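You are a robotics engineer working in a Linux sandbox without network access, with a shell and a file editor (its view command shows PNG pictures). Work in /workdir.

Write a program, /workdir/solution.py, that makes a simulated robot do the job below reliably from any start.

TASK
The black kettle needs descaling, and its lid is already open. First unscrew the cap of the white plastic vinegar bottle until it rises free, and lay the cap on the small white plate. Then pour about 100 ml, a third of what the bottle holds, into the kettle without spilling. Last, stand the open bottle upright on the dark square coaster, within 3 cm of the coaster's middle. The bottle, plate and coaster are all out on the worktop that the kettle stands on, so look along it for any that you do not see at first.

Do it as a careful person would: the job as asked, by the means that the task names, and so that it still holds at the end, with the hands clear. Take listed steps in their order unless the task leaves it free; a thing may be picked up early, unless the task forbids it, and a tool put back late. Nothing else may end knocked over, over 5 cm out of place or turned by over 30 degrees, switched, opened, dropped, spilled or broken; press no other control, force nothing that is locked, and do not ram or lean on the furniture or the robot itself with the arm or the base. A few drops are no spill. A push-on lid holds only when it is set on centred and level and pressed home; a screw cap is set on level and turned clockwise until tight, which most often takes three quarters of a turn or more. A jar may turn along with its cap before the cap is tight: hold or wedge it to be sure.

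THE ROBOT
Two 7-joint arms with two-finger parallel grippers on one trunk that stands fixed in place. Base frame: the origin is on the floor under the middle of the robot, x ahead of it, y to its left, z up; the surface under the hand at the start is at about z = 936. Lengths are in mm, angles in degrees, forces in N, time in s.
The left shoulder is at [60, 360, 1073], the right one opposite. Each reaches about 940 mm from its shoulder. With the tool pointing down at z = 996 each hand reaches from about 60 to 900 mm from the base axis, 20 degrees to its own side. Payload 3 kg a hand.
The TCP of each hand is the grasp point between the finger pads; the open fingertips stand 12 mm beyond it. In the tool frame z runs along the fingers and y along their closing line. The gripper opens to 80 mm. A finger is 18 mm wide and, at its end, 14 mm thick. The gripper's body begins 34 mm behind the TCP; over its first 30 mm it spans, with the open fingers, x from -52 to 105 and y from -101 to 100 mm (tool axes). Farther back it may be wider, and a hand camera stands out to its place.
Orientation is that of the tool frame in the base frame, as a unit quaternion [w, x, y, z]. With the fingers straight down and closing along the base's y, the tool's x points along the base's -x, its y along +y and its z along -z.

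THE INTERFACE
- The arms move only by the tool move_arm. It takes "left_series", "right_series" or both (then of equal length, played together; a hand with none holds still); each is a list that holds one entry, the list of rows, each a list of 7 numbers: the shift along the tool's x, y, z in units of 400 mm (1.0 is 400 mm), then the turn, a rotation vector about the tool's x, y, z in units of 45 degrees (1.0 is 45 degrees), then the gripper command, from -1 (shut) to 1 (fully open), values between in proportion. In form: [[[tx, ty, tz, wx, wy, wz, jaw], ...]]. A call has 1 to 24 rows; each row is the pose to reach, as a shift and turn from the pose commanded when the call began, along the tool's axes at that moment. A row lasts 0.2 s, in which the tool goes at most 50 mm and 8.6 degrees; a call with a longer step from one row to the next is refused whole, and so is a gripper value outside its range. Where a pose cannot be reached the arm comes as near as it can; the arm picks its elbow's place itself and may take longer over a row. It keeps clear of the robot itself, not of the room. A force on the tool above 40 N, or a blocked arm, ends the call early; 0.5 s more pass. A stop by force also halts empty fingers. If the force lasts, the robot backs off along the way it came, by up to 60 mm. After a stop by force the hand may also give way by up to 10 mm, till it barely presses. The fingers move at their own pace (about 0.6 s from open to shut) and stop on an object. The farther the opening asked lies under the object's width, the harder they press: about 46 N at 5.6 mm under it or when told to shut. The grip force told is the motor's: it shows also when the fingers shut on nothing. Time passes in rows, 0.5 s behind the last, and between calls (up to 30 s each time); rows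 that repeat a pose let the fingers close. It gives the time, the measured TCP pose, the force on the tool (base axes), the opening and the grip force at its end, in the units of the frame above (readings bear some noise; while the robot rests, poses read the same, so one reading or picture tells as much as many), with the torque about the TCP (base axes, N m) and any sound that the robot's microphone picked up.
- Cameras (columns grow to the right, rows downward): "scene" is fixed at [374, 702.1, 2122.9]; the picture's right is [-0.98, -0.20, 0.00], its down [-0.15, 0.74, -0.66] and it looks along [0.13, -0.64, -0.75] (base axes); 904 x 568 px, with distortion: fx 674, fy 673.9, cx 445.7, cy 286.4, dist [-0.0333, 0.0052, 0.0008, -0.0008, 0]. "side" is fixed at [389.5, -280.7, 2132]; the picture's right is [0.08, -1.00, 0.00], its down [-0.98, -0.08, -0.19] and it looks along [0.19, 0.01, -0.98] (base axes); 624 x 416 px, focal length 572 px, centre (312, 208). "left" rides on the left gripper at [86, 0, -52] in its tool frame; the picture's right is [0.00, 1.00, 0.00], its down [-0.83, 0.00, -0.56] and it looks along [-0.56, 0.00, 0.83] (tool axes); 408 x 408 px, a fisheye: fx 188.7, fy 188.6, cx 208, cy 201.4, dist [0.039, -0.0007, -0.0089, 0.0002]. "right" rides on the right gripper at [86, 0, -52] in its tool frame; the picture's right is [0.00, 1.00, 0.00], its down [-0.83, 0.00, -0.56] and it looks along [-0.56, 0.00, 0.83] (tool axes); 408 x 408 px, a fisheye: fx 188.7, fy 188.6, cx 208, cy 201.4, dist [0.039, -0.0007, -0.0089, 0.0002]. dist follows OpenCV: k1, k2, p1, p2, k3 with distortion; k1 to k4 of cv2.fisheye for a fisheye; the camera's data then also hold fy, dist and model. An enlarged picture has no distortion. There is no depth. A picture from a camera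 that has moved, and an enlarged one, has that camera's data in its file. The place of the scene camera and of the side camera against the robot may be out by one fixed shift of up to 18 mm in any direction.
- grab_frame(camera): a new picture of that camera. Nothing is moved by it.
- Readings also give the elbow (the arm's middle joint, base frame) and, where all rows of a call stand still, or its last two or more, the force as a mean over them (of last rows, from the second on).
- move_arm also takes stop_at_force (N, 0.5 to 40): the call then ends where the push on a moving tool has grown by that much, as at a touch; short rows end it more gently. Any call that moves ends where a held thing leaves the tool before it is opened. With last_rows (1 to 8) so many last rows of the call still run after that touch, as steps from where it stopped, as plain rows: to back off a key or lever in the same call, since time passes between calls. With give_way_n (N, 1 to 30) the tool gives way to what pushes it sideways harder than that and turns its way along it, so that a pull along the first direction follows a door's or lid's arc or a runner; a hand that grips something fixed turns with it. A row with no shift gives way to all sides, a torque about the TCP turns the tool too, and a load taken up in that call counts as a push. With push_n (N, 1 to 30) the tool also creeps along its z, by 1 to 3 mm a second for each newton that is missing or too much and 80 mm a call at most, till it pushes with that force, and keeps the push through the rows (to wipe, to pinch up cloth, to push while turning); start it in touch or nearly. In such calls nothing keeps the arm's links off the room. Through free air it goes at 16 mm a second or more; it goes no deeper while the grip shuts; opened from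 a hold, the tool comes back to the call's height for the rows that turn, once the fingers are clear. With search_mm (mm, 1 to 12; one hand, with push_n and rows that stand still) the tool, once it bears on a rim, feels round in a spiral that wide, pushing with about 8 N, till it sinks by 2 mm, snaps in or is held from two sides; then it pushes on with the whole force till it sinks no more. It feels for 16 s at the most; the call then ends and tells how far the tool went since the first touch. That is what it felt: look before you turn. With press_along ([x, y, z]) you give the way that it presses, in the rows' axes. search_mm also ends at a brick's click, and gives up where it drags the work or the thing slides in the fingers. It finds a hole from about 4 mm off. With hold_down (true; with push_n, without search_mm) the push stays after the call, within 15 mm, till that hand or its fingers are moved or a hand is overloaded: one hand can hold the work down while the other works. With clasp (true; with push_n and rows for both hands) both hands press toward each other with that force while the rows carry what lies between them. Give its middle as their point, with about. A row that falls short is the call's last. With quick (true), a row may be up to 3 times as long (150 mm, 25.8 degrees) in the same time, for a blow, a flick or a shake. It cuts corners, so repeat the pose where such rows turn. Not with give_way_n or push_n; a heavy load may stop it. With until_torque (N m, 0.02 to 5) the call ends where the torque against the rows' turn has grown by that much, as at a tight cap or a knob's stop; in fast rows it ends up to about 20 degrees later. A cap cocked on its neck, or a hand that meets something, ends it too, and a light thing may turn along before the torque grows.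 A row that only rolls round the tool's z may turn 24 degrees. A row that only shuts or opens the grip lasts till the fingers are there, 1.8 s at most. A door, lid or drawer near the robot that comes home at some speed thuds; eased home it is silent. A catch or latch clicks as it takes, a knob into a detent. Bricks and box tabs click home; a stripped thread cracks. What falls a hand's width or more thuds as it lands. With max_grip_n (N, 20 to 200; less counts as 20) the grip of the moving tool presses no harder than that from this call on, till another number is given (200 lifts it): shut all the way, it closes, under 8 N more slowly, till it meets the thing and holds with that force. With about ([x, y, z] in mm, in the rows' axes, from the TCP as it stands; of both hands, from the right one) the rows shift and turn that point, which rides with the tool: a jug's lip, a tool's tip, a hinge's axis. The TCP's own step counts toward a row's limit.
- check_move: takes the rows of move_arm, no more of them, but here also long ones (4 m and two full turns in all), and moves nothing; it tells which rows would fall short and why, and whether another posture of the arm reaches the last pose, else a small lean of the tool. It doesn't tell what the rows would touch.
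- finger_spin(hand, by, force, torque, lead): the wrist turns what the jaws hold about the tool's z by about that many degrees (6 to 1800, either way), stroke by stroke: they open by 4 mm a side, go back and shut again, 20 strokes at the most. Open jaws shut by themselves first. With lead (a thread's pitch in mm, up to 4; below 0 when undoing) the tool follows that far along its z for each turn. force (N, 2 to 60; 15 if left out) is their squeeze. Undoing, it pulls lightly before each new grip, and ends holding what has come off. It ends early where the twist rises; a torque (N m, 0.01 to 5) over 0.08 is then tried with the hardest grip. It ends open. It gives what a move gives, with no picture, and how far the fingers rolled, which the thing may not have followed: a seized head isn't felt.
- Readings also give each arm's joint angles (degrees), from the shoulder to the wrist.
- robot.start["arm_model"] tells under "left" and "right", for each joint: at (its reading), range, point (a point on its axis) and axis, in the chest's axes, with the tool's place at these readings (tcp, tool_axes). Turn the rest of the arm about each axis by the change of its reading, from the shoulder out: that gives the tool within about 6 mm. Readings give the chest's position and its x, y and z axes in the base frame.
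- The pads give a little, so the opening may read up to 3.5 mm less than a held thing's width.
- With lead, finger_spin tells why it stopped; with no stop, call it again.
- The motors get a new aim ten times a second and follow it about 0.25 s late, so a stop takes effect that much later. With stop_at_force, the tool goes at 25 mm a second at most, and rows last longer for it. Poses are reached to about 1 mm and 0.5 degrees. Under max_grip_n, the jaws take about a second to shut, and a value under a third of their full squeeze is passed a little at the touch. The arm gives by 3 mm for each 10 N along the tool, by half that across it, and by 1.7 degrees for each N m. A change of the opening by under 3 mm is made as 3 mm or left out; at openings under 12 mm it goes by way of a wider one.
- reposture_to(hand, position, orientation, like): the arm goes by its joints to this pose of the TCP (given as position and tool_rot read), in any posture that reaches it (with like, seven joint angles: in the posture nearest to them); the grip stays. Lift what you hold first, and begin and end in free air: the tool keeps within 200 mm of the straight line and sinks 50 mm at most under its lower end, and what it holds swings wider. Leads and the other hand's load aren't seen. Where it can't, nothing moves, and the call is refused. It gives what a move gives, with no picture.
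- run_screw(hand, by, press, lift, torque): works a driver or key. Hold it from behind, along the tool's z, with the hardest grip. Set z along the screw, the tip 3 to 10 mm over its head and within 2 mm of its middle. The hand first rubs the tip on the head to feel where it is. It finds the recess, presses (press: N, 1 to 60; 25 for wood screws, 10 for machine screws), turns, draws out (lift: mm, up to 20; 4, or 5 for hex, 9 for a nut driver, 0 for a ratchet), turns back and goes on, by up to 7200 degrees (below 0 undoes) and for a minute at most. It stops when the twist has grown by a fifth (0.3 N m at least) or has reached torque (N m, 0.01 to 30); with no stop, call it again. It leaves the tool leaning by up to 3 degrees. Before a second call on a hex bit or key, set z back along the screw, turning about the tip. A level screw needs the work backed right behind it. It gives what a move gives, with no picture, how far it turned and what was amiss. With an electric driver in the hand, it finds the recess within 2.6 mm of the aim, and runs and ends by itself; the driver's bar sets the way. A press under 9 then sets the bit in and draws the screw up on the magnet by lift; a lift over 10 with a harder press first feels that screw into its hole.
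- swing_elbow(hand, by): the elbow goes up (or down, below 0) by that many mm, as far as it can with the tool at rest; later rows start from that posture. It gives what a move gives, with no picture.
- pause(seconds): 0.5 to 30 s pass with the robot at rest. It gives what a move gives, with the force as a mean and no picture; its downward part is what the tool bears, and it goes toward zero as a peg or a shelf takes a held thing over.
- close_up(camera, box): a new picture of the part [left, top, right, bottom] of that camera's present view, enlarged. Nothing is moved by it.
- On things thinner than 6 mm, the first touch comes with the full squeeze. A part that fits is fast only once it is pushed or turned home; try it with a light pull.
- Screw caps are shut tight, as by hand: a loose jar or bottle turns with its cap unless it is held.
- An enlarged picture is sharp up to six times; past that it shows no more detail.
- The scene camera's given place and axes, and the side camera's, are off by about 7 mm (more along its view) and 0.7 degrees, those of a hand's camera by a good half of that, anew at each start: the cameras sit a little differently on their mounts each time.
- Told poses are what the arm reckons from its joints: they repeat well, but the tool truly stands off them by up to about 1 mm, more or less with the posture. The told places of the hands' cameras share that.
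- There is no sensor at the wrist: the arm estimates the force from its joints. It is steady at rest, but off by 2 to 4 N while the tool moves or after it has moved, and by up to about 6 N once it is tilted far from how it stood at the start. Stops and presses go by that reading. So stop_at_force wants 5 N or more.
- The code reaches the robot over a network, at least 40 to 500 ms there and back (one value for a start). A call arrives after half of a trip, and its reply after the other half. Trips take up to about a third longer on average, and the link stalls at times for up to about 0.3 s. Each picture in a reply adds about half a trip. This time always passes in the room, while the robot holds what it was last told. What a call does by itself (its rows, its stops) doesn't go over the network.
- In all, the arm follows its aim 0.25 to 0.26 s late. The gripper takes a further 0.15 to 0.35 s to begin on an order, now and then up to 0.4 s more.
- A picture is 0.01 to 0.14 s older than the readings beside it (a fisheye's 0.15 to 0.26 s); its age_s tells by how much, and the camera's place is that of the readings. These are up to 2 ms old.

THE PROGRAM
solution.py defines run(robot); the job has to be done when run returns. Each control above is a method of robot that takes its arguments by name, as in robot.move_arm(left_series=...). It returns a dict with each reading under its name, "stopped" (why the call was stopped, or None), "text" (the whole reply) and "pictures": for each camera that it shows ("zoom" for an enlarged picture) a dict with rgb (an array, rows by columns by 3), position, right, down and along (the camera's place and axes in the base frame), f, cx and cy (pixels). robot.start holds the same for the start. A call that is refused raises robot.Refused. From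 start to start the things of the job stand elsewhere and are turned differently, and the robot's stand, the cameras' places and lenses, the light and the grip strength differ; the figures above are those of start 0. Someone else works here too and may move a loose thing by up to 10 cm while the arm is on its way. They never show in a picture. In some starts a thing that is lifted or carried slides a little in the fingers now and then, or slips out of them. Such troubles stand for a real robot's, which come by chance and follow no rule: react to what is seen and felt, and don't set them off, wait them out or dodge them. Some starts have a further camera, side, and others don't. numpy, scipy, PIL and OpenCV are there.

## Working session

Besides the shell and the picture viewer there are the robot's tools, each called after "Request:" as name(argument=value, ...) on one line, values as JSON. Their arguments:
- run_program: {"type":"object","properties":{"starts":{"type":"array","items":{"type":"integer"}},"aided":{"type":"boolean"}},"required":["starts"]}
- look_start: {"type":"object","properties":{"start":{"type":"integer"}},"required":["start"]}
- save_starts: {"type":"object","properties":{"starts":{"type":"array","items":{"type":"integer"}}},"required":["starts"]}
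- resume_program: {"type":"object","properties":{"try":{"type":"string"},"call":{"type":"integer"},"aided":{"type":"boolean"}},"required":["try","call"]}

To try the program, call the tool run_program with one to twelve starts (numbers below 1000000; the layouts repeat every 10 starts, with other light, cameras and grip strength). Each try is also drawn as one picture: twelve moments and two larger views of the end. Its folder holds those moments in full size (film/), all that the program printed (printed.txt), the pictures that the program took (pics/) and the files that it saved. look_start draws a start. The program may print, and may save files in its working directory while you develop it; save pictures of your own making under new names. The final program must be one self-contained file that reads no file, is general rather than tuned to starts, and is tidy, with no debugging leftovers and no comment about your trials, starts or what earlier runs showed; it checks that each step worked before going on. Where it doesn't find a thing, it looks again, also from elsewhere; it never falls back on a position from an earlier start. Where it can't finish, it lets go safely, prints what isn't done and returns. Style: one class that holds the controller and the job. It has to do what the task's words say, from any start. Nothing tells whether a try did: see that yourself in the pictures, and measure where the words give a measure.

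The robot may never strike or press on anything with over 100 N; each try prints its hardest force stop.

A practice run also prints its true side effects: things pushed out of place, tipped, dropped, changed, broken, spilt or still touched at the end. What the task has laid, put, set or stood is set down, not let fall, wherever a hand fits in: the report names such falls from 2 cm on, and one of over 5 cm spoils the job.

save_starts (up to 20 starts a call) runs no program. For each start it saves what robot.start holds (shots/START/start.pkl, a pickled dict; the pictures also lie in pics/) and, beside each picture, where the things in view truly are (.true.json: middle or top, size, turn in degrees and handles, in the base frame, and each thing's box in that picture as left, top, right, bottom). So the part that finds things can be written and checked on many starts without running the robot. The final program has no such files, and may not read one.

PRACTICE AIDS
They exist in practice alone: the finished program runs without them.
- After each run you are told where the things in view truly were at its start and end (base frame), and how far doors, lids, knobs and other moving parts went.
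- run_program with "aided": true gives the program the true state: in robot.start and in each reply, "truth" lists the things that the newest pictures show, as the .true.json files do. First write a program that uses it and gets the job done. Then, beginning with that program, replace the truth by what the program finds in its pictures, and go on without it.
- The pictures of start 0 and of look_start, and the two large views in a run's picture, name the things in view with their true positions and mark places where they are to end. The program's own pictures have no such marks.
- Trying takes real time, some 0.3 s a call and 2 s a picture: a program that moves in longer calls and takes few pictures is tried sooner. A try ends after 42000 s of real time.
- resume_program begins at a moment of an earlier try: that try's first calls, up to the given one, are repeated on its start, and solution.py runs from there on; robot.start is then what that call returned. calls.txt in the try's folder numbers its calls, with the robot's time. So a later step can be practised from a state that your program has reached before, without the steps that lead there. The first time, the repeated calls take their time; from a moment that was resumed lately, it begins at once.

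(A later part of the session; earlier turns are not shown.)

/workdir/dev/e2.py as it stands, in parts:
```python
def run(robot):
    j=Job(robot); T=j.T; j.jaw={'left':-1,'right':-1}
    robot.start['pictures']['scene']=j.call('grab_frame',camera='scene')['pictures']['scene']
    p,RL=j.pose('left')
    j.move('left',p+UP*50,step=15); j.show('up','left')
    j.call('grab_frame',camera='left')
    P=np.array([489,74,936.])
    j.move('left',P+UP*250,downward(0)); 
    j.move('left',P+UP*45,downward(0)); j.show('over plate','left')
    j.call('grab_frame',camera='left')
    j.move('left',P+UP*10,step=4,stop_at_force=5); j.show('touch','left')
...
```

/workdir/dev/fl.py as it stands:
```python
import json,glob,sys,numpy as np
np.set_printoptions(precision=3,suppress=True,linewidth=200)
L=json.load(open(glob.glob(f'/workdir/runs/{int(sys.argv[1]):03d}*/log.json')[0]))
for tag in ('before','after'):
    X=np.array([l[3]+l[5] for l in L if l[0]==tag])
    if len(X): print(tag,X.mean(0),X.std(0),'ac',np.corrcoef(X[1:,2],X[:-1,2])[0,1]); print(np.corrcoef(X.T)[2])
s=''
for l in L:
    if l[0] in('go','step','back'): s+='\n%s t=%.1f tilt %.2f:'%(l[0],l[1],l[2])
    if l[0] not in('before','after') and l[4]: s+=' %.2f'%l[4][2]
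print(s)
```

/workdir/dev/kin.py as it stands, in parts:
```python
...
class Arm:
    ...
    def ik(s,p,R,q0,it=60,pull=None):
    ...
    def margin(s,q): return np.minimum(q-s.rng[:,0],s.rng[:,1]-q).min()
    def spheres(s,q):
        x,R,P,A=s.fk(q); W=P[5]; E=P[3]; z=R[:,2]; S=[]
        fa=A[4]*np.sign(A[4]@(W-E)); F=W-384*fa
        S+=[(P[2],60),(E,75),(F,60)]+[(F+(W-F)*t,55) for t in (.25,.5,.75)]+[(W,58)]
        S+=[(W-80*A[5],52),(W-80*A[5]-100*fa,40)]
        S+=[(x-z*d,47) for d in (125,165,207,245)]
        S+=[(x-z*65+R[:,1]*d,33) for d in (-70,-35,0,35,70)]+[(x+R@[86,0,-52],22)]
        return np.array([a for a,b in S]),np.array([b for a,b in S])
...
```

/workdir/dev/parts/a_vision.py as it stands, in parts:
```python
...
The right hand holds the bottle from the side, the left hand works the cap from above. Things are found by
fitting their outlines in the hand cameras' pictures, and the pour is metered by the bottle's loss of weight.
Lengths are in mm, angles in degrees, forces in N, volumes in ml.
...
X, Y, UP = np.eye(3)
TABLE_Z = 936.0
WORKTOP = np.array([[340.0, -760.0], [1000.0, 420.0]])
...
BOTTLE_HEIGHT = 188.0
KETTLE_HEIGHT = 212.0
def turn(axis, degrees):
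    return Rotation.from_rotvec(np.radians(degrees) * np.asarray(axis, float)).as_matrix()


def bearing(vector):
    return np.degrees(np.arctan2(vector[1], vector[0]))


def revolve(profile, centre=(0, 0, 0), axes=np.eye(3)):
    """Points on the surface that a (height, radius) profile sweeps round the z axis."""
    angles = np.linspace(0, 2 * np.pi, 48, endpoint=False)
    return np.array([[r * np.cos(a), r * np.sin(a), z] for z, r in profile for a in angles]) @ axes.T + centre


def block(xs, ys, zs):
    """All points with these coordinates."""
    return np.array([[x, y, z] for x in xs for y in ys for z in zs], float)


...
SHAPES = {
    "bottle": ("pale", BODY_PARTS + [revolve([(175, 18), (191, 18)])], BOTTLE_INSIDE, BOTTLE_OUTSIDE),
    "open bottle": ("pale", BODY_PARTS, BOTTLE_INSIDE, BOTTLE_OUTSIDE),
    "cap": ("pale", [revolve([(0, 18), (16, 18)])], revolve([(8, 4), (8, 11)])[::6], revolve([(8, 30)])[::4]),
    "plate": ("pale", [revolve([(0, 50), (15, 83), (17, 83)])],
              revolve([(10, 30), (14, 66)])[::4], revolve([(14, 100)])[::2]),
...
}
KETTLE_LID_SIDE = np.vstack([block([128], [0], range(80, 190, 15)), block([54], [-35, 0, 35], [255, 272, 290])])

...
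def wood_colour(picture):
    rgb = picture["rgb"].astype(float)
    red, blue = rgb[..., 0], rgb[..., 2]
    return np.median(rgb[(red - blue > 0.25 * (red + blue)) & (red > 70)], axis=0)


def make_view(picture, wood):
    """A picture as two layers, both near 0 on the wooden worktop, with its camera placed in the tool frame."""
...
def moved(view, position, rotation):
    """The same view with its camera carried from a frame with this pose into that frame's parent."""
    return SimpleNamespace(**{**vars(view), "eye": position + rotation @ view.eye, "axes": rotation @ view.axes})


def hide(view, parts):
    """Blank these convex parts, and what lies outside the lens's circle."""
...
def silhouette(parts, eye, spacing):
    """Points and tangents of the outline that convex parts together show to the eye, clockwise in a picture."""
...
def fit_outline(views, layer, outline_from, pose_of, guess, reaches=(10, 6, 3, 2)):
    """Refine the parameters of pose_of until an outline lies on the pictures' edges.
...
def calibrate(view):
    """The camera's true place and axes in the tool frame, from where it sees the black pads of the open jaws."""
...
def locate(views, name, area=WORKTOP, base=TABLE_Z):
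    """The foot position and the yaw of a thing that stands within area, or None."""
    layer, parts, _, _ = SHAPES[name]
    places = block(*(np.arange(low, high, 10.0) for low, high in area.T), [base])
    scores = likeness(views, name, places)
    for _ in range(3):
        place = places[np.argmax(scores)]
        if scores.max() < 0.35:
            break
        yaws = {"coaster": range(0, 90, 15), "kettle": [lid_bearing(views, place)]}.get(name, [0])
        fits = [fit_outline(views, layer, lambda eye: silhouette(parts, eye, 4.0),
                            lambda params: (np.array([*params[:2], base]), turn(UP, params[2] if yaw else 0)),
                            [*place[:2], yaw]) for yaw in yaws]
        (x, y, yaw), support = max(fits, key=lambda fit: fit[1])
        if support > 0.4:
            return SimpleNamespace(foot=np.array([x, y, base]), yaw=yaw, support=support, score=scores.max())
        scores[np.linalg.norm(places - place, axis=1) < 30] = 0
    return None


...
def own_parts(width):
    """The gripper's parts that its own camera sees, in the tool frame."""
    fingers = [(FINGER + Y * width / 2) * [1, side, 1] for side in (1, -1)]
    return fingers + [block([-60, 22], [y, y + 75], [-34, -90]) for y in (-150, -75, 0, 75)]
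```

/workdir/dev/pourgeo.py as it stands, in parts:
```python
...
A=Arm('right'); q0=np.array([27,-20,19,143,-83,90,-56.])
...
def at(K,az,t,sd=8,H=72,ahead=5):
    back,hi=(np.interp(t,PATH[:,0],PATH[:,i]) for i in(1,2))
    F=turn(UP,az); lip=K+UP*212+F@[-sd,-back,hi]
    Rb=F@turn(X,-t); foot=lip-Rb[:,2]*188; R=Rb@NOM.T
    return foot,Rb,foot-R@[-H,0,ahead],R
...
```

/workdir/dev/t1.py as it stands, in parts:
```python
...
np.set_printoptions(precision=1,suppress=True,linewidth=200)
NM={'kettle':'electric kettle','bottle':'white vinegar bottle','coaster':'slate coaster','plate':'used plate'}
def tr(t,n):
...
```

```bash
cd /workdir; cat > dev/t3.py <<'E'
from pourgeo import *
for K in ([795,-540,936],[795,-440,936],[895,-440,936]):
  K=np.array(K,float)
  for t in (0,84,94):
    f,Rb,p,R=at(K,-100,t); print('K',K,t,p)
    for q3 in (-40,-20,0,20,40,60):
        q=np.array([6,23,q3,94,-82,106,-60-t]); 
        q,e=A.ik(p,R,q,it=80); C,r=A.spheres(q)
        c=np.hypot(np.maximum(K[0]-142-C[:,0],0),np.maximum(1370-C[:,2],0))-r; i=np.argmin(c)
        print('   ',q,'e%.3f m%d'%(e,A.margin(q)),'elbow',C[1],'cup',c[3:9],i,C[i])
E
cd dev; python3 t3.py; grep -n tilt ../runs/004_start6/printed.txt | cut -c1-200 | head -40
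```

```text
K [ 795. -540.  936.] 0 [ 586. -490. 1182.]
    [ 32.  10. -24. 114. -76. 104. -56.] e0.000 m59 elbow [ 186. -320. 1372.] cup [288. 211. 148. 115.  41. 104.] 7 [ 594. -281. 1298.]
    [ 19.   9. -10. 114. -78. 105. -56.] e0.000 m59 elbow [ 188. -330. 1372.] cup [287. 209. 147. 114.  41. 102.] 7 [ 595. -281. 1298.]
    [  8.   9.   2. 114. -79. 107. -55.] e0.000 m59 elbow [ 189. -339. 1372.] cup [285. 208. 146. 114.  40. 101.] 7 [ 595. -281. 1298.]
    [ -3.   9.  14. 114. -80. 108. -55.] e0.000 m60 elbow [ 191. -347. 1372.] cup [284. 207. 145. 114.  40. 101.] 7 [ 596. -281. 1298.]
    [-15.  10.  27. 114. -82. 110. -55.] e0.000 m60 elbow [ 193. -357. 1371.] cup [282. 206. 145. 113.  40. 100.] 7 [ 596. -282. 1298.]
    [-35.  13.  49. 114. -85. 115. -54.] e0.000 m60 elbow [ 198. -380. 1368.] cup [277. 203. 143. 113.  39.  97.] 7 [ 597. -282. 1298.]
K [ 795. -540.  936.] 84 [ 676. -506. 1188.]
    [  26.   25.  -24.   94.  -75.   99. -147.] e0.000 m62 elbow [ 255. -301. 1328.] cup [221. 143.  89.  85.  18.  36.] 7 [ 670. -295. 1300.]
    [  16.   23.  -11.   94.  -79.  102. -146.] e0.000 m62 elbow [ 257. -320. 1331.] cup [219. 141.  87.  84.  18.  34.] 7 [ 672. -295. 1300.]
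    [   7.   23.    1.   94.  -82.  105. -146.] e0.000 m63 elbow [ 259. -336. 1331.] cup [217. 140.  86.  83.  18.  33.] 7 [ 672. -295. 1300.]
    [  -2.   24.   12.   94.  -86.  108. -146.] e0.000 m63 elbow [ 261. -352. 1330.] cup [215. 138.  85.  83.  17.  32.] 7 [ 673. -295. 1301.]
    [ -13.   25.   25.   94.  -90.  112. -145.] e0.000 m63 elbow [ 264. -371. 1328.] cup [212. 137.  85.  83.  17.  31.] 7 [ 673. -295. 1301.]
    [ -25.   28.   40.   94.  -96.  118. -146.] e0.000 m61 elbow [ 269. -397. 1321.] cup [208. 135.  85.  83.  18.  31.] 7 [ 673. -295. 1300.]
K [ 795. -540.  936.] 94 [ 675. -506. 1203.]
    [  26.   24.  -24.   94.  -75.   99. -158.] e0.000 m50 elbow [ 251. -302. 1331.] cup [225. 144.  83.  72.   5.  38.] 7 [ 667. -294. 1313.]
    [  16.   23.  -11.   93.  -79.  103. -158.] e0.000 m51 elbow [ 253. -321. 1333.] cup [224. 142.  82.  71.   4.  36.] 7 [ 668. -294. 1314.]
    [   7.   22.    1.   93.  -83.  106. -157.] e0.000 m51 elbow [ 255. -336. 1334.] cup [222. 141.  81.  71.   4.  34.] 7 [ 669. -294. 1314.]
    [  -2.   23.   12.   93.  -86.  109. -157.] e0.000 m51 elbow [ 257. -352. 1333.] cup [220. 140.  80.  70.   4.  33.] 7 [ 670. -295. 1314.]
    [ -13.   24.   25.   93.  -90.  112. -157.] e0.000 m51 elbow [ 260. -371. 1331.] cup [217. 138.  80.  70.   4.  32.] 7 [ 670. -295. 1314.]
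    [ -25.   28.   41.   93.  -96.  118. -157.] e0.000 m51 elbow [ 265. -396. 1324.] cup [212. 136.  80.  71.   4.  31.] 7 [ 669. -294. 1314.]
K [ 795. -440.  936.] 0 [ 586. -390. 1182.]
    [ 39.  14. -20. 108. -70. 112. -56.] e0.000 m65 elbow [ 196. -286. 1360.] cup [284. 209. 147. 115.  41. 103.] 7 [ 594. -181. 1298.]
    [ 26.  13.  -5. 108. -72. 115. -55.] e0.000 m63 elbow [ 202. -300. 1361.] cup [279. 205. 145. 114.  40.  99.] 7 [ 596. -181. 1298.]
    [ 15.  14.   6. 108. -74. 117. -54.] e0.000 m61 elbow [ 206. -311. 1361.] cup [275. 202. 143. 113.  39.  97.] 7 [ 597. -182. 1298.]
    [  5.  14.  18. 108. -75. 119. -54.] e0.000 m59 elbow [ 211. -322. 1360.] cup [271. 199. 142. 112.  38.  95.] 7 [ 598. -182. 1299.]
    [ -6.  15.  30. 107. -78. 122. -53.] e0.000 m57 elbow [ 216. -335. 1359.] cup [266. 196. 140. 111.  38.  92.] 7 [ 599. -182. 1299.]
    [-18.  18.  45. 107. -81. 126. -53.] e0.000 m53 elbow [ 225. -354. 1355.] cup [258. 191. 137. 110.  36.  88.] 7 [ 600. -182. 1299.]
K [ 795. -440.  936.] 84 [ 676. -406. 1188.]
    [  32.   28.  -20.   88.  -71.  108. -148.] e0.000 m61 elbow [ 260. -268. 1315.] cup [222. 146.  92.  86.  19.  39.] 7 [ 669. -194. 1299.]
    [  22.   27.   -8.   88.  -75.  112. -147.] e0.000 m62 elbow [ 265. -287. 1317.] cup [217. 141.  89.  85.  18.  36.] 7 [ 671. -195. 1300.]
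    [  13.   27.    4.   88.  -79.  115. -146.] e0.000 m62 elbow [ 270. -304. 1317.] cup [212. 138.  87.  84.  18.  33.] 7 [ 672. -195. 1300.]
    [   5.   28.   15.   88.  -83.  118. -146.] e0.000 m60 elbow [ 275. -319. 1315.] cup [207. 135.  86.  83.  18.  31.] 7 [ 673. -195. 1300.]
    [  -3.   29.   26.   88.  -87.  122. -145.] e0.000 m57 elbow [ 281. -336. 1312.] cup [201. 132.  85.  83.  17.  29.] 7 [ 673. -195. 1301.]
    [ -13.   32.   39.   88.  -93.  127. -146.] e0.000 m52 elbow [ 289. -358. 1306.] cup [194. 128.  84.  83.  17.  27.] 7 [ 673. -195. 1301.]
K [ 795. -440.  936.] 94 [ 675. -406. 1203.]
    [  32.   27.  -20.   88.  -72.  108. -159.] e0.000 m49 elbow [ 257. -270. 1318.] cup [226. 146.  86.  74.   5.  40.] 7 [ 666. -194. 1313.]
    [  23.   26.   -8.   87.  -76.  112. -158.] e0.000 m50 elbow [ 262. -288. 1320.] cup [221. 142.  84.  72.   5.  36.] 7 [ 667. -194. 1313.]
    [  14.   26.    4.   87.  -80.  115. -158.] e0.000 m51 elbow [ 267. -304. 1320.] cup [216. 139.  82.  71.   4.  34.] 7 [ 668. -194. 1314.]
    [   5.   27.   15.   87.  -84.  119. -157.] e0.000 m51 elbow [ 272. -319. 1318.] cup [211. 136.  80.  71.   4.  31.] 7 [ 669. -194. 1314.]
    [  -3.   28.   26.   87.  -88.  122. -157.] e0.000 m51 elbow [ 277. -335. 1316.] cup [205. 132.  79.  70.   4.  29.] 7 [ 670. -195. 1314.]
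    [ -13.   32.   40.   87.  -94.  127. -157.] e0.000 m51 elbow [ 286. -357. 1309.] cup [197. 128.  79.  71.   4.  27.] 7 [ 670. -194. 1314.]
K [ 895. -440.  936.] 0 [ 686. -390. 1182.]
    [ 32.  31. -19.  85. -70. 109. -64.] e0.000 m67 elbow [ 270. -260. 1303.] cup [314. 236. 170. 128.  57. 129.] 7 [ 677. -178. 1292.]
    [ 23.  30.  -7.  84. -75. 113. -63.] e0.000 m66 elbow [ 275. -279. 1305.] cup [308. 231. 167. 126.  55. 125.] 7 [ 679. -179. 1293.]
    [ 14.  30.   5.  84. -79. 117. -63.] e0.000 m62 elbow [ 281. -296. 1305.] cup [302. 227. 165. 125.  53. 122.] 7 [ 681. -179. 1294.]
    [  7.  31.  15.  84. -84. 120. -62.] e0.000 m59 elbow [ 287. -312. 1303.] cup [297. 224. 163. 125.  53. 120.] 7 [ 681. -179. 1294.]
    [ -1.  32.  25.  84. -88. 123. -62.] e0.000 m55 elbow [ 292. -328. 1300.] cup [291. 220. 161. 124.  52. 118.] 7 [ 682. -179. 1294.]
    [-10.  35.  39.  84. -95. 128. -62.] e0.000 m50 elbow [ 301. -349. 1293.] cup [283. 216. 160. 124.  52. 115.] 7 [ 682. -179. 1294.]
K [ 895. -440.  936.] 84 [ 776. -406. 1188.]
    [  24.   52.  -20.   52.  -70.  108. -162.] e0.000 m46 elbow [ 342. -265. 1207.] cup [267. 191. 131. 107.  33.  84.] 7 [ 744. -190. 1285.]
    [  19.   51.   -8.   52.  -79.  111. -161.] e0.000 m45 elbow [ 345. -277. 1209.] cup [263. 187. 129. 106.  32.  81.] 7 [ 745. -190. 1286.]
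    [  14.   51.    1.   52.  -85.  114. -161.] e0.000 m45 elbow [ 348. -287. 1209.] cup [259. 184. 128. 105.  32.  79.] 7 [ 746. -190. 1287.]
    [   9.   51.   11.   52.  -93.  117. -161.] e0.000 m45 elbow [ 350. -297. 1209.] cup [255. 183. 127. 105.  32.  78.] 7 [ 746. -190. 1287.]
    [   5.   52.   20.   52.  -99.  120. -161.] e0.000 m45 elbow [ 353. -306. 1207.] cup [253. 181. 127. 106.  32.  78.] 7 [ 745. -190. 1286.]
    [   0.   54.   31.   52. -108.  124. -161.] e0.000 m45 elbow [ 357. -317. 1203.] cup [250. 181. 128. 107.  33.  79.] 7 [ 744. -190. 1285.]
K [ 895. -440.  936.] 94 [ 775. -406. 1203.]
    [  24.   52.  -20.   51.  -71.  108. -173.] e0.000 m35 elbow [ 342. -266. 1209.] cup [268. 189. 125.  95.  21.  82.] 7 [ 741. -189. 1298.]
    [  19.   51.   -9.   50.  -79.  112. -173.] e0.000 m36 elbow [ 344. -277. 1211.] cup [264. 185. 122.  94.  20.  79.] 7 [ 742. -190. 1299.]
    [  14.   50.    1.   50.  -86.  114. -172.] e0.000 m36 elbow [ 347. -287. 1211.] cup [260. 183. 121.  93.  19.  78.] 7 [ 743. -190. 1299.]
    [   9.   51.   11.   50.  -93.  117. -172.] e0.000 m36 elbow [ 349. -296. 1210.] cup [256. 181. 121.  93.  19.  77.] 7 [ 743. -190. 1299.]
    [   5.   52.   20.   50. -100.  120. -173.] e0.000 m36 elbow [ 352. -305. 1208.] cup [253. 179. 121.  94.  20.  76.] 7 [ 742. -190. 1299.]
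    [   0.   53.   31.   51. -109.  124. -173.] e0.000 m35 elbow [ 355. -315. 1205.] cup [250. 178. 122.  95.  21.  77.] 7 [ 741. -189. 1298.]
5:{'name': 'lid', 'centre': [489.0, 74.0, 952.0], 'size': [36.0, 36.0, 16.0], 'yaw': 172.0, 'tilt': 0, 'foot_top_z': [944.0, 960.0]}
8:tilt 30 93.1 [0.47, 1.86, -3.3] [-0.35, -0.19, 0.02] 67.0 [7.3, 14.6, 1.9, 108.0, -79.8, 106.3, -85.8]
9:tilt 60 97.8 [1.34, 3.04, -3.5] [-0.39, -0.34, -0.01] 67.1 [6.6, 18.8, 1.7, 103.0, -80.7, 105.3, -116.6]
10:tilt 66 101.0 [0.87, 0.91, -3.08] [-0.33, -0.25, 0.07] 67.1 [6.3, 23.7, 1.3, 96.9, -81.2, 105.4, -124.2]
11:tilt 70 104.1 [1.08, 2.28, -3.91] [-0.34, -0.42, -0.03] 67.1 [6.1, 25.0, 1.1, 94.9, -81.7, 105.1, -129.1]
12:tilt 70 106.0 [1.48, 2.01, -3.06] [-0.31, -0.42, -0.02] 67.1 
13:tilt 70 107.6 [1.47, 2.0, -3.08] [-0.32, -0.43, 0.0] 67.1 
14:tilt 72 110.5 [1.44, 1.22, -3.37] [-0.5, -0.45, -0.12] 67.0 [6.2, 24.6, 1.1, 95.0, -81.8, 105.2, -131.0]
15:tilt 72 112.2 [1.42, 1.22, -3.37] [-0.52, -0.45, -0.12] 67.0 
16:tilt 74 114.7 [1.41, 1.36, -4.82] [-0.6, -0.38, -0.03] 67.0 [6.2, 24.1, 1.1, 95.3, -81.8, 105.3, -134.0]
17:tilt 74 116.3 [1.4, 1.36, -4.83] [-0.6, -0.37, -0.02] 67.0 
18:tilt 76 118.8 [1.07, 1.64, -3.85] [-0.24, -0.37, -0.03] 67.0 [6.2, 23.3, 1.2, 95.7, -81.9, 104.8, -135.8]
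19:tilt 76 120.5 [1.06, 1.64, -3.83] [-0.25, -0.36, -0.01] 67.0 
20:tilt 78 123.0 [2.19, 1.74, -2.8] [-0.37, -0.37, -0.14] 67.0 [6.3, 23.2, 1.1, 95.4, -81.9, 105.4, -138.1]
21:tilt 78 124.8 [2.17, 1.72, -2.79] [-0.36, -0.36, -0.14] 67.0 
22:tilt 78 126.5 [2.15, 1.73, -2.77] [-0.33, -0.36, -0.15] 67.0 
23:tilt 78 128.1 [2.17, 1.74, -2.78] [-0.35, -0.37, -0.13] 67.0 
24:tilt 78 129.7 [2.17, 1.74, -2.78] [-0.36, -0.34, -0.14] 67.0 
25:tilt 80 132.2 [1.17, 0.92, -3.58] [-0.38, -0.32, -0.01] 67.0 [6.3, 23.0, 1.1, 95.2, -82.0, 105.4, -140.5]
26:tilt 80 134.1 [1.17, 0.94, -3.6] [-0.39, -0.34, -0.02] 67.1 
27:tilt 80 135.7 [1.21, 0.94, -3.6] [-0.4, -0.34, -0.01] 67.1 
28:tilt 80 137.3 [1.22, 0.94, -3.6] [-0.38, -0.34, -0.02] 67.1 
29:tilt 80 139.0 [1.22, 0.93, -3.61] [-0.4, -0.35, -0.02] 67.1 
30:tilt 82 141.5 [0.92, 2.15, -3.81] [-0.4, -0.52, 0.14] 67.1 [6.4, 22.5, 1.2, 95.4, -82.0, 105.6, -142.9]
31:tilt 82 143.3 [0.93, 2.14, -3.82] [-0.39, -0.52, 0.15] 67.1 
32:tilt 82 145.0 [0.91, 2.15, -3.81] [-0.41, -0.51, 0.16] 67.1 
33:tilt 82 146.6 [0.9, 2.14, -3.81] [-0.41, -0.51, 0.14] 67.1 
34:tilt 82 148.3 [0.89, 2.17, -3.82] [-0.39, -0.51, 0.15] 67.1 
35:tilt 84 150.8 [1.27, 1.23, -4.71] [-0.42, -0.43, 0.01] 67.1 [6.3, 22.3, 1.2, 95.1, -82.0, 105.6, -145.4]
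36:tilt 84 152.6 [1.28, 1.23, -4.59] [-0.44, -0.45, 0.01] 67.1 
37:tilt 84 154.3 [1.26, 1.24, -4.54] [-0.43, -0.43, 0.0] 67.1 
38:tilt 84 155.9 [1.25, 1.22, -4.5] [-0.43, -0.43, 0.03] 67.1 
39:tilt 84 157.5 [1.25, 1.21, -4.49] [-0.42, -0.46, 0.02] 67.1 
40:tilt 86 160.0 [0.92, 1.85, -3.14] [-0.41, -0.37, -0.02] 67.0 [6.3, 21.9, 1.1, 95.2, -82.2, 105.6, -147.5]
41:tilt 86 161.9 [0.92, 1.84, -3.04] [-0.41, -0.37, -0.03] 67.0 
42:tilt 86 163.5 [0.92, 1.85, -2.99] [-0.41, -0.37, -0.02] 67.0 
43:tilt 86 165.2 [0.91, 1.87, -2.96] [-0.4, -0.38, -0.01] 67.0 
44:tilt 86 166.8 [0.92, 1.87, -2.94] [-0.4, -0.39, -0.02] 67.0 
45:tilt 70 170.7 [1.37, 2.11, -3.69] [-0.41, -0.43, -0.05] 67.0 [6.5, 25.0, 0.7, 94.8, -81.5, 105.2, -129.2]
46:tilt 70 172.5 [1.38, 2.12, -3.69] [-0.4, -0.45, -0.06] 67.0 
```

```bash
cd /workdir; ls runs/00[4-7]*; for r in 005 006 007; do echo == $r; cut -c1-220 runs/${r}_start6/printed.txt | head -50; done; tail -5 runs/006_start6/solution.py; tail -3 runs/005_start6/solution.py;  python3 dev/fl.py 5 | head -40; cat runs/006_start6/calls.txt | tail -20
```

```text
runs/004_start6:
calls.txt
film
film.png
pics
printed.txt
solution.py

runs/005_start6:
calls.txt
film
film.png
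log.json
printed.txt
solution.py

runs/006_start6:
calls.txt
film
film.png
printed.txt
solution.py

runs/007_start6:
calls.txt
film
film.png
printed.txt
solution.py
== 005
== 006
== 007
0 z 1007.4 1007.4 drift [-0.01 -0.02  0.01] diff [-0.55  0.12  3.14 -0.03 -0.07  0.09] [-0.43  0.04  2.25] 80.0 29.6
1 z 1009.3 1009.1 drift [0. 0. 0.] diff [-0.22 -0.5   4.1   0.12  0.19  0.01] [-0.2  -0.34  2.98] 80.0 40.4
2 z 1008.8 1008.9 drift [-0.01  0.    0.  ] diff [-0.44 -0.45  3.03 -0.12 -0.01  0.03] [-0.32 -0.33  2.2 ] 80.0 50.8
3 z 1009.7 1009.7 drift [ 0.   -0.02  0.01] diff [ 0.42 -0.05  3.89 -0.03 -0.08  0.01] [ 0.26 -0.04  2.38] 75.2 61.7
4 z 1008.1 1008.1 drift [0.   0.   0.01] diff [-0.25 -0.5   2.67 -0.09 -0.08  0.02] [-0.14 -0.27  1.86] 75.2 72.5
5 z 1009.0 1009.4 drift [-0.01  0.02  0.01] diff [-0.25 -0.04  2.96  0.03 -0.07 -0.04] [-0.23 -0.1   1.77] 75.2 83.5
    for t,w in STEPS:
        j.follow('right',[at(t)]*4); rec('step'); wait(w)
    j.follow('right',[at(t-5)]*4); rec('back'); wait(3)
    draws('after',200)
    json.dump(L,open('log.json','w'))
    roll(7); wait(3); roll(8); wait(40)
    roll(-8); wait(3)
    json.dump(L,open('log.json','w'))
 -3.65 -3.65 -4.15 -4.15 -4.14 -4.13 -4.09 -4.09 -3.94 -3.94 -3.60 -3.60 -4.37 -4.33 -4.35 -4.36 -4.39 -4.38 -5.11 -5.12 -5.12 -5.13 -5.13 -5.12 -5.12 -5.13 -5.13 -5.13 -4.23 -4.21 -3.01 -3.02 -2.81 -2.78 -2.77 -3.32 -3.35 -3.35 -3.61 -3.60 -3.60 -3.43 -3.42 -3.41 -3.20 -3.18 -3.18 -4.17 -4.06 -3.99 -3.93 -3.89 -3.85 -3.83 -3.80 -3.79 -3.79 -3.79 -3.79 -3.77 -3.77 -3.79 -3.78 -3.77 -3.76 -3.76 -3.76 -3.75 -3.76 -3.78 -3.76 -3.75 -3.74 -3.74 -3.76 -3.76 -3.77 -3.78 -3.77 -3.79 -3.77 -3.78 -3.77 -3.78 -3.80 -3.80 -3.78 -3.64 -3.64 -3.63
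465 592.8 s move_arm
466 594.1 s move_arm
467 595.3 s move_arm
468 596.6 s move_arm
469 597.8 s move_arm
470 599.0 s move_arm
471 600.3 s move_arm
472 601.5 s move_arm
473 602.8 s move_arm
474 604.0 s move_arm
475 605.2 s move_arm
476 606.5 s move_arm
477 607.7 s move_arm
478 609.0 s move_arm
479 610.2 s move_arm
480 611.4 s move_arm
481 612.7 s move_arm
482 613.9 s move_arm
483 615.1 s move_arm
484 616.4 s move_arm
```

```bash
cd /workdir; sed -i 's/^PATH=.*/PATH=np.array([(0,215,150),(30,135,130),(50,78,100),(62,42,77),(70,22,61),(80,18,48),(92,18,39),(100,18,35)],float)/' dev/pourgeo.py; python3 dev/pourgeo.py | head -12
cat > dev/parts/b_job.py <<'E'


SHOULDERS = {"left": np.array([60.0, 360.0]), "right": np.array([60.0, -360.0])}
LOOKOUTS = np.array([[380.0, 250, 1330], [500, 220, 1280], [450, 20, 1350], [420, -130, 1380]])
READY = np.array([470.0, -220, 1250])
READY_HEADING = -50.0
READY_JOINTS = [27, -20, 19, 143, -83, 90, -56]
TRAVEL_Z = 1200.0
ATTEMPTS = 4

# The bottle's foot and axes in the frame of the hand that holds it. The bottle's x axis runs along the fingers.
HELD_FOOT = np.array([-72.0, 0, 5])
HELD_AXES = np.array([[0.0, 0, 1], [0, -1, 0], [1, 0, 0]])
CAP_GRIP_HEIGHT = 188.0
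PLATE_FLOOR = 8.0
COASTER_HEIGHT = 6.0

# Tilt of the bottle; how far its mouth then stands short of the kettle's axis and above the kettle's rim.
POUR_PATH = np.array([(0, 215, 150), (30, 135, 130), (50, 78, 100), (62, 42, 77), (70, 22, 61), (80, 18, 48),
                      (92, 18, 39), (100, 18, 35)], float)


def downward(yaw):
    return turn(UP, yaw) @ np.diag([-1.0, 1, -1])


def distance(a, b):
    """Distance along the worktop."""
    return np.linalg.norm(np.asarray(a)[..., :2] - np.asarray(b)[..., :2], axis=-1)


def around(place, reach):
    return np.array([place[:2] - reach, place[:2] + reach])


def easy_heading(foot):
    """The direction in which the right hand points most easily when it holds a bottle at foot."""
    shoulder = SHOULDERS["right"]
    return bearing(foot[:2] - shoulder) - np.interp(distance(foot, shoulder), [400, 550, 750, 850, 900], [70, 60, 50, 40, 30])


def wrist_gap(foot, heading, place):
    """How far a place lies from the right hand and wrist when they hold a bottle at foot."""
    behind = -turn(UP, heading)[:, 0]
    return distance(place, foot + behind * np.clip((place - foot) @ behind, 0, 300))


class Descaling:
    def __init__(self, robot):
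        self.robot = robot
        self.now = robot.start
        self.jaws = {"left": 1.0, "right": 1.0}
        self.cameras = {}
        self.things = {}
        self.hold = None
        self.has_cap = False
        self.capped = True
        self.clear_x = None

    def run(self):
        steps = [("finding the things", self.survey),
                 ("unscrewing the cap", self.unscrew),
                 ("laying the cap on the plate", self.lay_cap),
                 ("pouring the vinegar into the kettle", self.pour),
                 ("standing the bottle on the coaster", self.stand_on_coaster)]
        for index, (deed, step) in enumerate(steps):
            try:
                if not any(step() for _ in range(ATTEMPTS)):
                    raise RuntimeError(f"{deed} did not work")
            except (RuntimeError, self.robot.Refused) as trouble:
                print(f"Stopped: {trouble}. Not done: {', '.join(name for name, _ in steps[index:])}.")
                self.let_go()
                return
        print("Done.")

    # Moving

    def call(self, control, **arguments):
        self.now = getattr(self.robot, control)(**arguments)
        return self.now

    def pose(self, hand):
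        w, x, y, z = self.now[f"{hand}_tool_rot"]
        return np.array(self.now[f"{hand}_position"], float), Rotation.from_quat([x, y, z, w]).as_matrix()

    def width(self, hand):
        return self.now[f"{hand}_gripper_width"]

    def series(self, hand, poses):
        position, rotation = self.pose(hand)
        rows = [[*(rotation.T @ (place - position) / 400),
                 *Rotation.from_matrix(rotation.T @ axes).as_rotvec(degrees=True) / 45, self.jaws[hand]]
                for place, axes in poses]
        return {f"{hand}_series": [np.array(rows).tolist()]}

    def follow(self, hand, poses, **options):
        """Pass through poses, one a row. Returns why the arm stopped early, if it did."""
        for first in range(0, len(poses), 24):
            stopped = self.call("move_arm", **self.series(hand, poses[first:first + 24]), **options)["stopped"]
            if stopped:
                return stopped
        return None

    def line(self, hand, position, rotation, step, swing):
        """Poses on the straight way to a pose, gently started and ended."""
        start, axes = self.pose(hand)
        turning = Rotation.from_matrix(axes.T @ rotation).as_rotvec()
        count = int(np.ceil(max(np.linalg.norm(position - start) / step, np.degrees(np.linalg.norm(turning)) / swing, 1)))
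        shares = np.cumsum(np.convolve(np.ones(count), np.ones(3))) / (3 * count)
        return [(start + (position - start) * share, axes @ Rotation.from_rotvec(turning * share).as_matrix())
                for share in shares]

    def move(self, hand, position, rotation=None, step=35, swing=7):
        """Go straight to a pose through free air. False if a held thing was lost on the way."""
        rotation = self.pose(hand)[1] if rotation is None else rotation
        stopped = self.follow(hand, self.line(hand, position, rotation, step, swing))
        if self.lost_load(hand):
            return False
        if stopped or np.linalg.norm(self.pose(hand)[0] - position) > 8:
            raise RuntimeError(f"the {hand} hand did not get where it should ({stopped or 'out of reach'})")
        return True

    def rise(self, hand, height):
        position = self.pose(hand)[0]
        return position[2] > height - 3 or self.move(hand, np.array([*position[:2], height]), step=25)

    def lower_to_touch(self, hand, depth):
        """Lower by depth at the most. True if the hand or its load came to bear on something."""
        position, rotation = self.pose(hand)
        poses = [(position - UP * drop, rotation) for drop in np.arange(2, depth + 1, 2)]
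        return bool(self.follow(hand, poses, stop_at_force=5))

    def grip(self, hand, opening):
        self.jaws[hand] = opening / 40 - 1
        self.follow(hand, [self.pose(hand)] * 2)

    def lost_load(self, hand):
        """Notice from the jaws' width that the cap or the bottle has gone."""
        if hand == "left" and self.has_cap and not 28 < self.width(hand) < 40:
            self.has_cap = False
            return True
        if hand == "right" and self.hold and not 60 < self.width(hand) < 74:
            self.hold = None
            return True
        return False

    # Seeing

    def view(self, hand, picture=None):
        """What a hand's camera sees of the room, with the grippers and the hand's own load blanked."""
        picture = picture or self.call("grab_frame", camera=hand)["pictures"][hand]
        view = self.tool_view(hand, picture)
        position, rotation = self.pose(hand)
        parts = []
        if hand == "left" and self.has_cap:
            parts.append(revolve([(-8, 22), (18, 22)]))
        if hand == "right" and self.hold:
            parts += [part * [1.06, 1.06, 1] @ self.hold[1].T + self.hold[0] for part in SHAPES[self.bottle_shape()][1]]
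        other_position, other_rotation = self.pose("left" if hand == "right" else "right")
        for part in OTHER_HAND:
            part = (part @ other_rotation.T + other_position - position) @ rotation
            if (part.mean(0) - view.eye) @ view.axes[:, 2] > 0:
                parts.append(part)
        hide(view, parts)
        return moved(view, position, rotation)

    def tool_view(self, hand, picture):
        wood, eye, axes = self.cameras[hand]
        view = make_view(picture, wood)
        view.eye, view.axes = eye, axes
        hide(view, own_parts(self.width(hand)))
        return view

    def bottle_shape(self):
        return "bottle" if self.capped else "open bottle"

    def spot(self, name, views, area=WORKTOP, base=TABLE_Z):
        """Note where a thing stands if the views show it."""
        found = locate(views, self.bottle_shape() if name == "bottle" else name, area, base)
        if found:
            self.things[name] = found
        return bool(found)

    def search(self, name):
        """Look for a thing all along the worktop, from one lookout of the left hand after another."""
        for lookout in LOOKOUTS:
            self.park_left(lookout)
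            if self.spot(name, [self.view("left")]):
                return
        raise RuntimeError(f"the {name} is not to be seen")

    def stays(self, name, hand, slack):
        """Look at a thing again. False if it is not within slack of where it was."""
        foot = self.things[name].foot
        seen = self.spot(name, [self.view(hand)], around(foot, 130), foot[2])
        self.things[name].seen = seen
        return seen and distance(foot, self.things[name].foot) < slack

    def park_left(self, place=LOOKOUTS[0]):
        position = self.pose("left")[0]
        if position[0] > self.clear_x:
            self.rise("left", TABLE_Z + 80)
            self.move("left", np.array([self.clear_x, *self.pose("left")[0][1:]]))
        self.rise("left", TRAVEL_Z)
        self.move("left", np.array([min(place[0], self.clear_x), *place[1:]]), downward(0))

    # The job

    def survey(self):
        for hand in ("left", "right"):
            picture = self.robot.start["pictures"][hand]
            wood = wood_colour(picture)
            self.cameras[hand] = (wood, *calibrate(make_view(picture, wood))[:2])
        views = [self.view(hand, self.robot.start["pictures"][hand]) for hand in ("left", "right")]
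        names = ("kettle", "bottle", "plate", "coaster")
        missing = [name for name in names if not self.spot(name, views)]
        self.clear_x = self.pose("left")[0][0] + 30
        for name in missing:
            self.search(name)
        self.clear_x = self.things["kettle"].foot[0] - 255
        self.park_left()
        x, y, z, w = Rotation.from_matrix(turn(UP, READY_HEADING) @ HELD_AXES.T).as_quat()
        self.call("reposture_to", hand="right", position=READY.tolist(), orientation=[w, x, y, z], like=READY_JOINTS)
        self.stays("kettle", "right", 0)
        return np.linalg.norm(self.pose("right")[0] - READY) < 8

    def hand_pose(self, foot, axes):
        """The right hand's pose that puts the bottle's foot and axes there."""
        held_foot, held_axes = self.hold or (HELD_FOOT, HELD_AXES)
        rotation = axes @ held_axes.T
        return foot - rotation @ held_foot, rotation

    def bottle_pose(self):
        position, rotation = self.pose("right")
        return position + rotation @ self.hold[0], rotation @ self.hold[1]

    def heading_for(self, foot):
        """A heading for the right hand at foot that keeps it away from the plate and the kettle."""
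        def cost(heading):
            return (max(0, 150 - wrist_gap(foot, heading, self.things["plate"].foot)) / 5
                    + max(0, 230 - wrist_gap(foot, heading, self.things["kettle"].foot)) / 2)
        easy = easy_heading(foot)
        return min(easy + np.arange(-5, 16, 5), key=lambda heading: cost(heading) + abs(heading - easy) / 2)

    def take_bottle(self):
        for _ in range(2 * ATTEMPTS):
            if self.hold:
                return
            self.grip("right", 80)
            self.rise("right", TRAVEL_Z)
            if not self.things["bottle"].seen:
                self.search("bottle")
            if self.close_in():
                self.grip("right", 0)
                self.hold = (HELD_FOOT, HELD_AXES)
                if self.lost_load("right") or not self.measure_hold():
                    self.release_bottle()
        raise RuntimeError("the bottle could not be taken")

    def close_in(self):
        """Bring the open right hand round the bottle, looking on the way. False if the bottle has moved."""
        axes = turn(UP, self.heading_for(self.things["bottle"].foot))
        for back, up, slack in ((90, TRAVEL_Z - TABLE_Z + HELD_FOOT[0], 20), (90, 90, 15), (90, 0, 15), (45, 0, 5)):
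            self.move("right", *self.hand_pose(self.things["bottle"].foot + axes @ [-back, 0, up], axes), step=25)
            if not self.stays("bottle", "right", slack):
                return False
        return self.move("right", *self.hand_pose(self.things["bottle"].foot, axes), step=15)

    def measure_hold(self):
        """See how the bottle sits in the hand."""
        view = self.tool_view("right", self.call("grab_frame", camera="right")["pictures"]["right"])
        parts = SHAPES[self.bottle_shape()][1]

        def pose_of(params):
            lean = turn(Y, params[3])
            return lean @ HELD_FOOT + params[:3], lean @ HELD_AXES

        params, support = fit_outline([view], "pale", lambda eye: silhouette(parts, eye, 2.0), pose_of, np.zeros(4),
                                      (24, 16, 10, 6, 3, 2))
        self.note("hold", params, support)
        return True

    def carry(self, foot, heading, step=20):
        return self.move("right", *self.hand_pose(foot, turn(UP, heading)), step=step, swing=5)

    def set_down(self, foot, heading):
        """Carry the upright bottle low to foot and lower it till it stands."""
        here, axes = self.bottle_pose()
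        clear = TABLE_Z + 25
        if here[2] < clear - 5 and not self.carry(np.array([*here[:2], clear]), bearing(axes[:, 0]), step=10):
            return False
        if not (self.carry(np.array([*foot[:2], clear]), heading) and self.measure_hold()
                and self.carry(foot + 5 * UP, heading, step=10)):
            return False
        if not self.lower_to_touch("right", 20):
            raise RuntimeError("the bottle found nothing to stand on")
        if self.lost_load("right"):
            return False
        self.things["bottle"].foot = np.array([*self.bottle_pose()[0][:2], foot[2]])
        return True

    def release_bottle(self):
        self.hold = None
        self.grip("right", 80)
        position, rotation = self.pose("right")
        self.move("right", position + rotation @ [0, 0, -85] + 3 * UP, step=15)

    def working_spot(self):
        """A free place on the worktop that both hands reach."""
        places = block(np.arange(self.clear_x - 165, self.clear_x + 1, 10), np.arange(-330, 0, 10), [TABLE_Z])
        bottle, plate, coaster = (self.things[name].foot for name in ("bottle", "plate", "coaster"))

        def cost(place):
            shortfalls = [distance(place, SHOULDERS["left"]) - 715, 400 - distance(place, SHOULDERS["right"]),
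                          2 * (125 - distance(place, coaster)), 210 - wrist_gap(place, easy_heading(place), plate)]
            return 10 * np.maximum(shortfalls, 0).sum() + distance(place, bottle)

        return min(places, key=cost)

    def unscrew(self):
        self.take_bottle()
        place = self.working_spot()
        heading = easy_heading(place)
        if not self.set_down(place, heading):
            return False
        rotation = downward(heading - 90 + 60)
        self.move("left", self.things["bottle"].foot + UP * (CAP_GRIP_HEIGHT + 75), rotation)
        self.stays("bottle", "left", 10)
        self.jaws["left"] = 56 / 40 - 1
        self.move("left", self.things["bottle"].foot + UP * CAP_GRIP_HEIGHT, step=15)
        for _ in range(3):
            self.call("finger_spin", hand="left", by=-720, force=40, torque=2.0, lead=-3)
            if self.now["left_gripper_force"] > 3:
                break
        else:
            raise RuntimeError("the cap does not come off")
        self.jaws["left"] = -1
        self.has_cap = True
        self.capped = False
        self.move("left", self.pose("left")[0] + 15 * UP, step=8)
        self.rise("left", TRAVEL_Z)
        return True

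    def lay_cap(self):
        if not self.has_cap:
            self.view("left")
            raise RuntimeError("cap lost")
        if not self.things["plate"].seen:
            self.search("plate")
        for height, slack in ((TRAVEL_Z - TABLE_Z, 25), (130, 15), (50, 10)):
            place = self.things["plate"].foot + height * UP
            place[0] = min(place[0], self.clear_x + (200 if height < 100 else 60 if height < 150 else 0))
            if not (self.move("left", place, downward(0)) and self.stays("plate", "left", slack)):
                self.park_left()
                return False
        if not self.move("left", self.things["plate"].foot + UP * (PLATE_FLOOR + 20), step=12):
            return False
        if not self.lower_to_touch("left", 20):
            raise RuntimeError("the cap found nothing to lie on")
        self.has_cap = False
        self.grip("left", 56)
        self.rise("left", TABLE_Z + 90)
        self.view("left")
        self.jaws["left"] = 1
        self.park_left()
        return True

    def pour_pose(self, tilt):
        kettle = self.things["kettle"]
        frame = turn(UP, np.clip(kettle.yaw + 5, -115, -95))
        short, above = (np.interp(tilt, POUR_PATH[:, 0], POUR_PATH[:, column]) for column in (1, 2))
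        axes = frame @ turn(X, -tilt)
        mouth = kettle.foot + frame @ [-8, -short, KETTLE_HEIGHT + above]
        return self.hand_pose(mouth - axes[:, 2] * BOTTLE_HEIGHT, axes)

    def pour(self):
        self.take_bottle()
        foot, axes = self.bottle_pose()
        if not self.carry(np.array([*foot[:2], TABLE_Z + 25]), bearing(axes[:, 0]), step=10):
            return False
        kettle = self.things["kettle"].foot
        if not self.carry(kettle + [-235, 70, 175], -62):
            return False
        self.measure_hold()
        self.stays("kettle", "right", 10)
        if not self.move("right", *self.pour_pose(0), step=20, swing=5):
            return False
        self.follow("right", [self.pour_pose(tilt) for tilt in np.arange(1, 67, 3.0)])
        self.measure_hold()
        self.follow("right", [self.pour_pose(tilt) for tilt in np.arange(63, -1, -3.0)])
        self.measure_hold()
        return True

    def stand_on_coaster(self):
        self.take_bottle()
        self.stays("coaster", "left", 0)
        if not self.things["coaster"].seen:
            self.search("coaster")
        coaster = self.things["coaster"].foot
        heading = self.heading_for(coaster)
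        here, axes = self.bottle_pose()
        if not (self.carry(np.array([here[0] - 30, here[1] + 80, TABLE_Z + 60]), -60)
                and self.carry(coaster + [-30, -130, 30], heading - 10)):
            return False
        if not self.stays("coaster", "left", 20):
            return False
        if not self.set_down(self.things["coaster"].foot + COASTER_HEIGHT * UP, heading):
            return False
        self.release_bottle()
        self.view("right")
        self.rise("right", TRAVEL_Z)
        self.view("right")
        self.view("left")
        return True

    def let_go(self):
        pass

    def note(self, *values):
        pass


def run(robot):
    Descaling(robot).run()
E
python3 - <<'E'
p='/workdir/dev/parts/a_vision.py'; s=open(p).read()
s=s.replace("yaw=yaw, support=support, score=scores.max())","yaw=yaw, seen=True, support=support, score=scores.max())")
s=s.replace("if support > 0.4:","if support > 0.3:")
s=s.replace('KETTLE_LID_SIDE = ','OTHER_HAND = [block([-35, 25], [-103, 103], [-32, -115]), block([20, 110], [-26, 26], [-32, -90]),\n              block([-60, 60], [-60, 60], [-115, -330])]\nKETTLE_LID_SIDE = ')
open(p,'w').write(s)
E
cat > dev/parts/z_log.py <<'E'


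import pickle, traceback
np.set_printoptions(precision=1, suppress=True, linewidth=200)
TRUE = {'kettle': 'electric kettle', 'bottle': 'white vinegar bottle', 'coaster': 'slate coaster', 'plate': 'used plate', 'cap': 'lid'}


class Logged(Descaling):
    def __init__(self, robot):
        super().__init__(robot)
        self.T = {t['name']: t for t in robot.start.get('truth', [])}
        self.n = 0; self.log = []; self.shots = []

    def true_foot(self, name):
        t = self.T.get(TRUE[name])
        if not t: return None
        c = np.array(t['centre'], float)
        if name == 'kettle': c -= 31.5 * turn(UP, t['yaw'])[:, 0]
        return c

    def call(self, control, **k):
        import sys
        r = super().call(control, **k); self.n += 1
        f = sys._getframe(1); who = []
        while f.f_code.co_name not in ('run', '<genexpr>'):
            if f.f_code.co_name not in ('follow', 'call'): who.append(f.f_code.co_name)
            f = f.f_back
        old = dict(self.T)
        for t in r.get('truth', []): self.T[t['name']] = t
        s = ''
        for name, key in TRUE.items():
            if key in old and np.linalg.norm(np.subtract(old[key]['centre'], self.T[key]['centre'])) > 2.5 and not (name == 'bottle' and self.hold) and not (name == 'cap' and (self.has_cap or (self.hold and self.capped))):
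                s += f" MOVED {name} {old[key]['centre']}->{self.T[key]['centre']} tilt {self.T[key].get('tilt')}"
        now = {t['name']: t for t in r.get('truth', [])}
        if self.hold and TRUE['bottle'] in now:
            p, R = self.pose('right'); t = now[TRUE['bottle']]
            s += f" B {(t['centre'] - p) @ R} t{t['tilt']}/{np.degrees(np.arccos(min(1, R[2, 0]))):.0f}"
        if self.has_cap and 'lid' in now:
            p, R = self.pose('left'); t = now['lid']; s += f" C {(t['centre'] - p) @ R} t{t['tilt']}"
        h = 'left' if 'left_series' in k or 'left' in (k.get('hand'), k.get('camera')) else 'right'
        short = [(a, r[a]) for a in r if 'short' in a]
        print(f"{self.n} {r['clock']:.1f} {'<'.join(who)} {h[0]} {np.array(r[h + '_position'])} F{np.array(r[h + '_ft_force'])} w{r[h + '_gripper_width']}/{r[h + '_gripper_force']:.0f}{s}",
              'STOP ' + r['stopped'] if r['stopped'] else '', short or '', *[r[a] for a in r if 'sound' in a or 'heard' in a])
        e = {a: b for a, b in r.items() if a != 'pictures'}
        e.update(control=control, args=k, who=who, T=dict(self.T), hold=self.hold, has_cap=self.has_cap, capped=self.capped, n=self.n,
                 things={a: dict(vars(b)) for a, b in self.things.items()})
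        if control == 'grab_frame': e['picture'] = r['pictures'][k['camera']]; e['hand'] = k['camera']
        self.log.append(e)
        return r

    def spot(self, name, views, *a, **k):
        ok = super().spot(name, views, *a, **k); f = self.things.get(name); t = self.true_foot(name)
        print('     spot', name, 'NOT FOUND' if not ok else f"{f.foot} yaw {f.yaw:.0f} score {f.score:.2f} sup {f.support:.2f} err {(f.foot - t)[:2] if t is not None else ''}")
        return ok

    def note(self, *v):
        print('     ', *[round(a, 2) if isinstance(a, float) else a for a in v])


def run(robot):
    job = Logged(robot)
    try:
        job.run()
    except Exception:
        print(traceback.format_exc())
    start = {a: b for a, b in robot.start.items() if a != 'pictures'}
    start['pictures'] = {h: robot.start['pictures'][h] for h in ('left', 'right') if h in robot.start.get('pictures', {})}
    pickle.dump(dict(start=start, cameras=job.cameras, log=job.log), open('log.pkl', 'wb'))
E
cat dev/parts/a_vision.py dev/parts/b_job.py dev/parts/z_log.py > solution.py; python3 -c "import solution"
```

```text
K [ 795. -540.  936.] -100
  t 0 e0.000 m 59 [  8.   9.   2. 114. -79. 107. -55.] cup  40 bot-rim 116 bot-lid 129 hand-k  64 fing-k  93 hand-lid 107
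  t 30 e0.000 m 64 [  7.  13.   2. 110. -80. 107. -86.] cup  33 bot-rim  95 bot-lid  88 hand-k  42 fing-k  72 hand-lid 106
  t 50 e0.000 m 69 [   6.   17.    2.  104.  -81.  106. -107.] cup  30 bot-rim  55 bot-lid  44 hand-k  28 fing-k  56 hand-lid  91
  t 56 e0.000 m 71 [   6.   19.    2.  102.  -81.  106. -114.] cup  31 bot-rim  41 bot-lid  36 hand-k  23 fing-k  49 hand-lid  90
  t 62 e0.000 m 73 [   6.   21.    2.  100.  -81.  106. -120.] cup  33 bot-rim  27 bot-lid  33 hand-k  18 fing-k  43 hand-lid  89
  t 70 e0.000 m 73 [   6.   23.    2.   96.  -82.  106. -129.] cup  34 bot-rim  11 bot-lid  27 hand-k  15 fing-k  37 hand-lid  89
  t 76 e0.000 m 73 [   6.   23.    2.   97.  -82.  106. -136.] cup  31 bot-rim  10 bot-lid  28 hand-k  23 fing-k  44 hand-lid  90
  t 84 e0.000 m 64 [   6.   22.    2.   97.  -82.  106. -144.] cup  23 bot-rim  12 bot-lid  27 hand-k  19 fing-k  55 hand-lid  90
  t 92 e0.000 m 55 [   5.   21.    2.   96.  -82.  106. -153.] cup  14 bot-rim  14 bot-lid  27 hand-k  16 fing-k  65 hand-lid  90
  t 98 e0.000 m 48 [   5.   21.    2.   96.  -83.  106. -160.] cup   6 bot-rim  17 bot-lid  26 hand-k  14 fing-k  70 hand-lid  90
K [ 795. -540.  936.] -90
```

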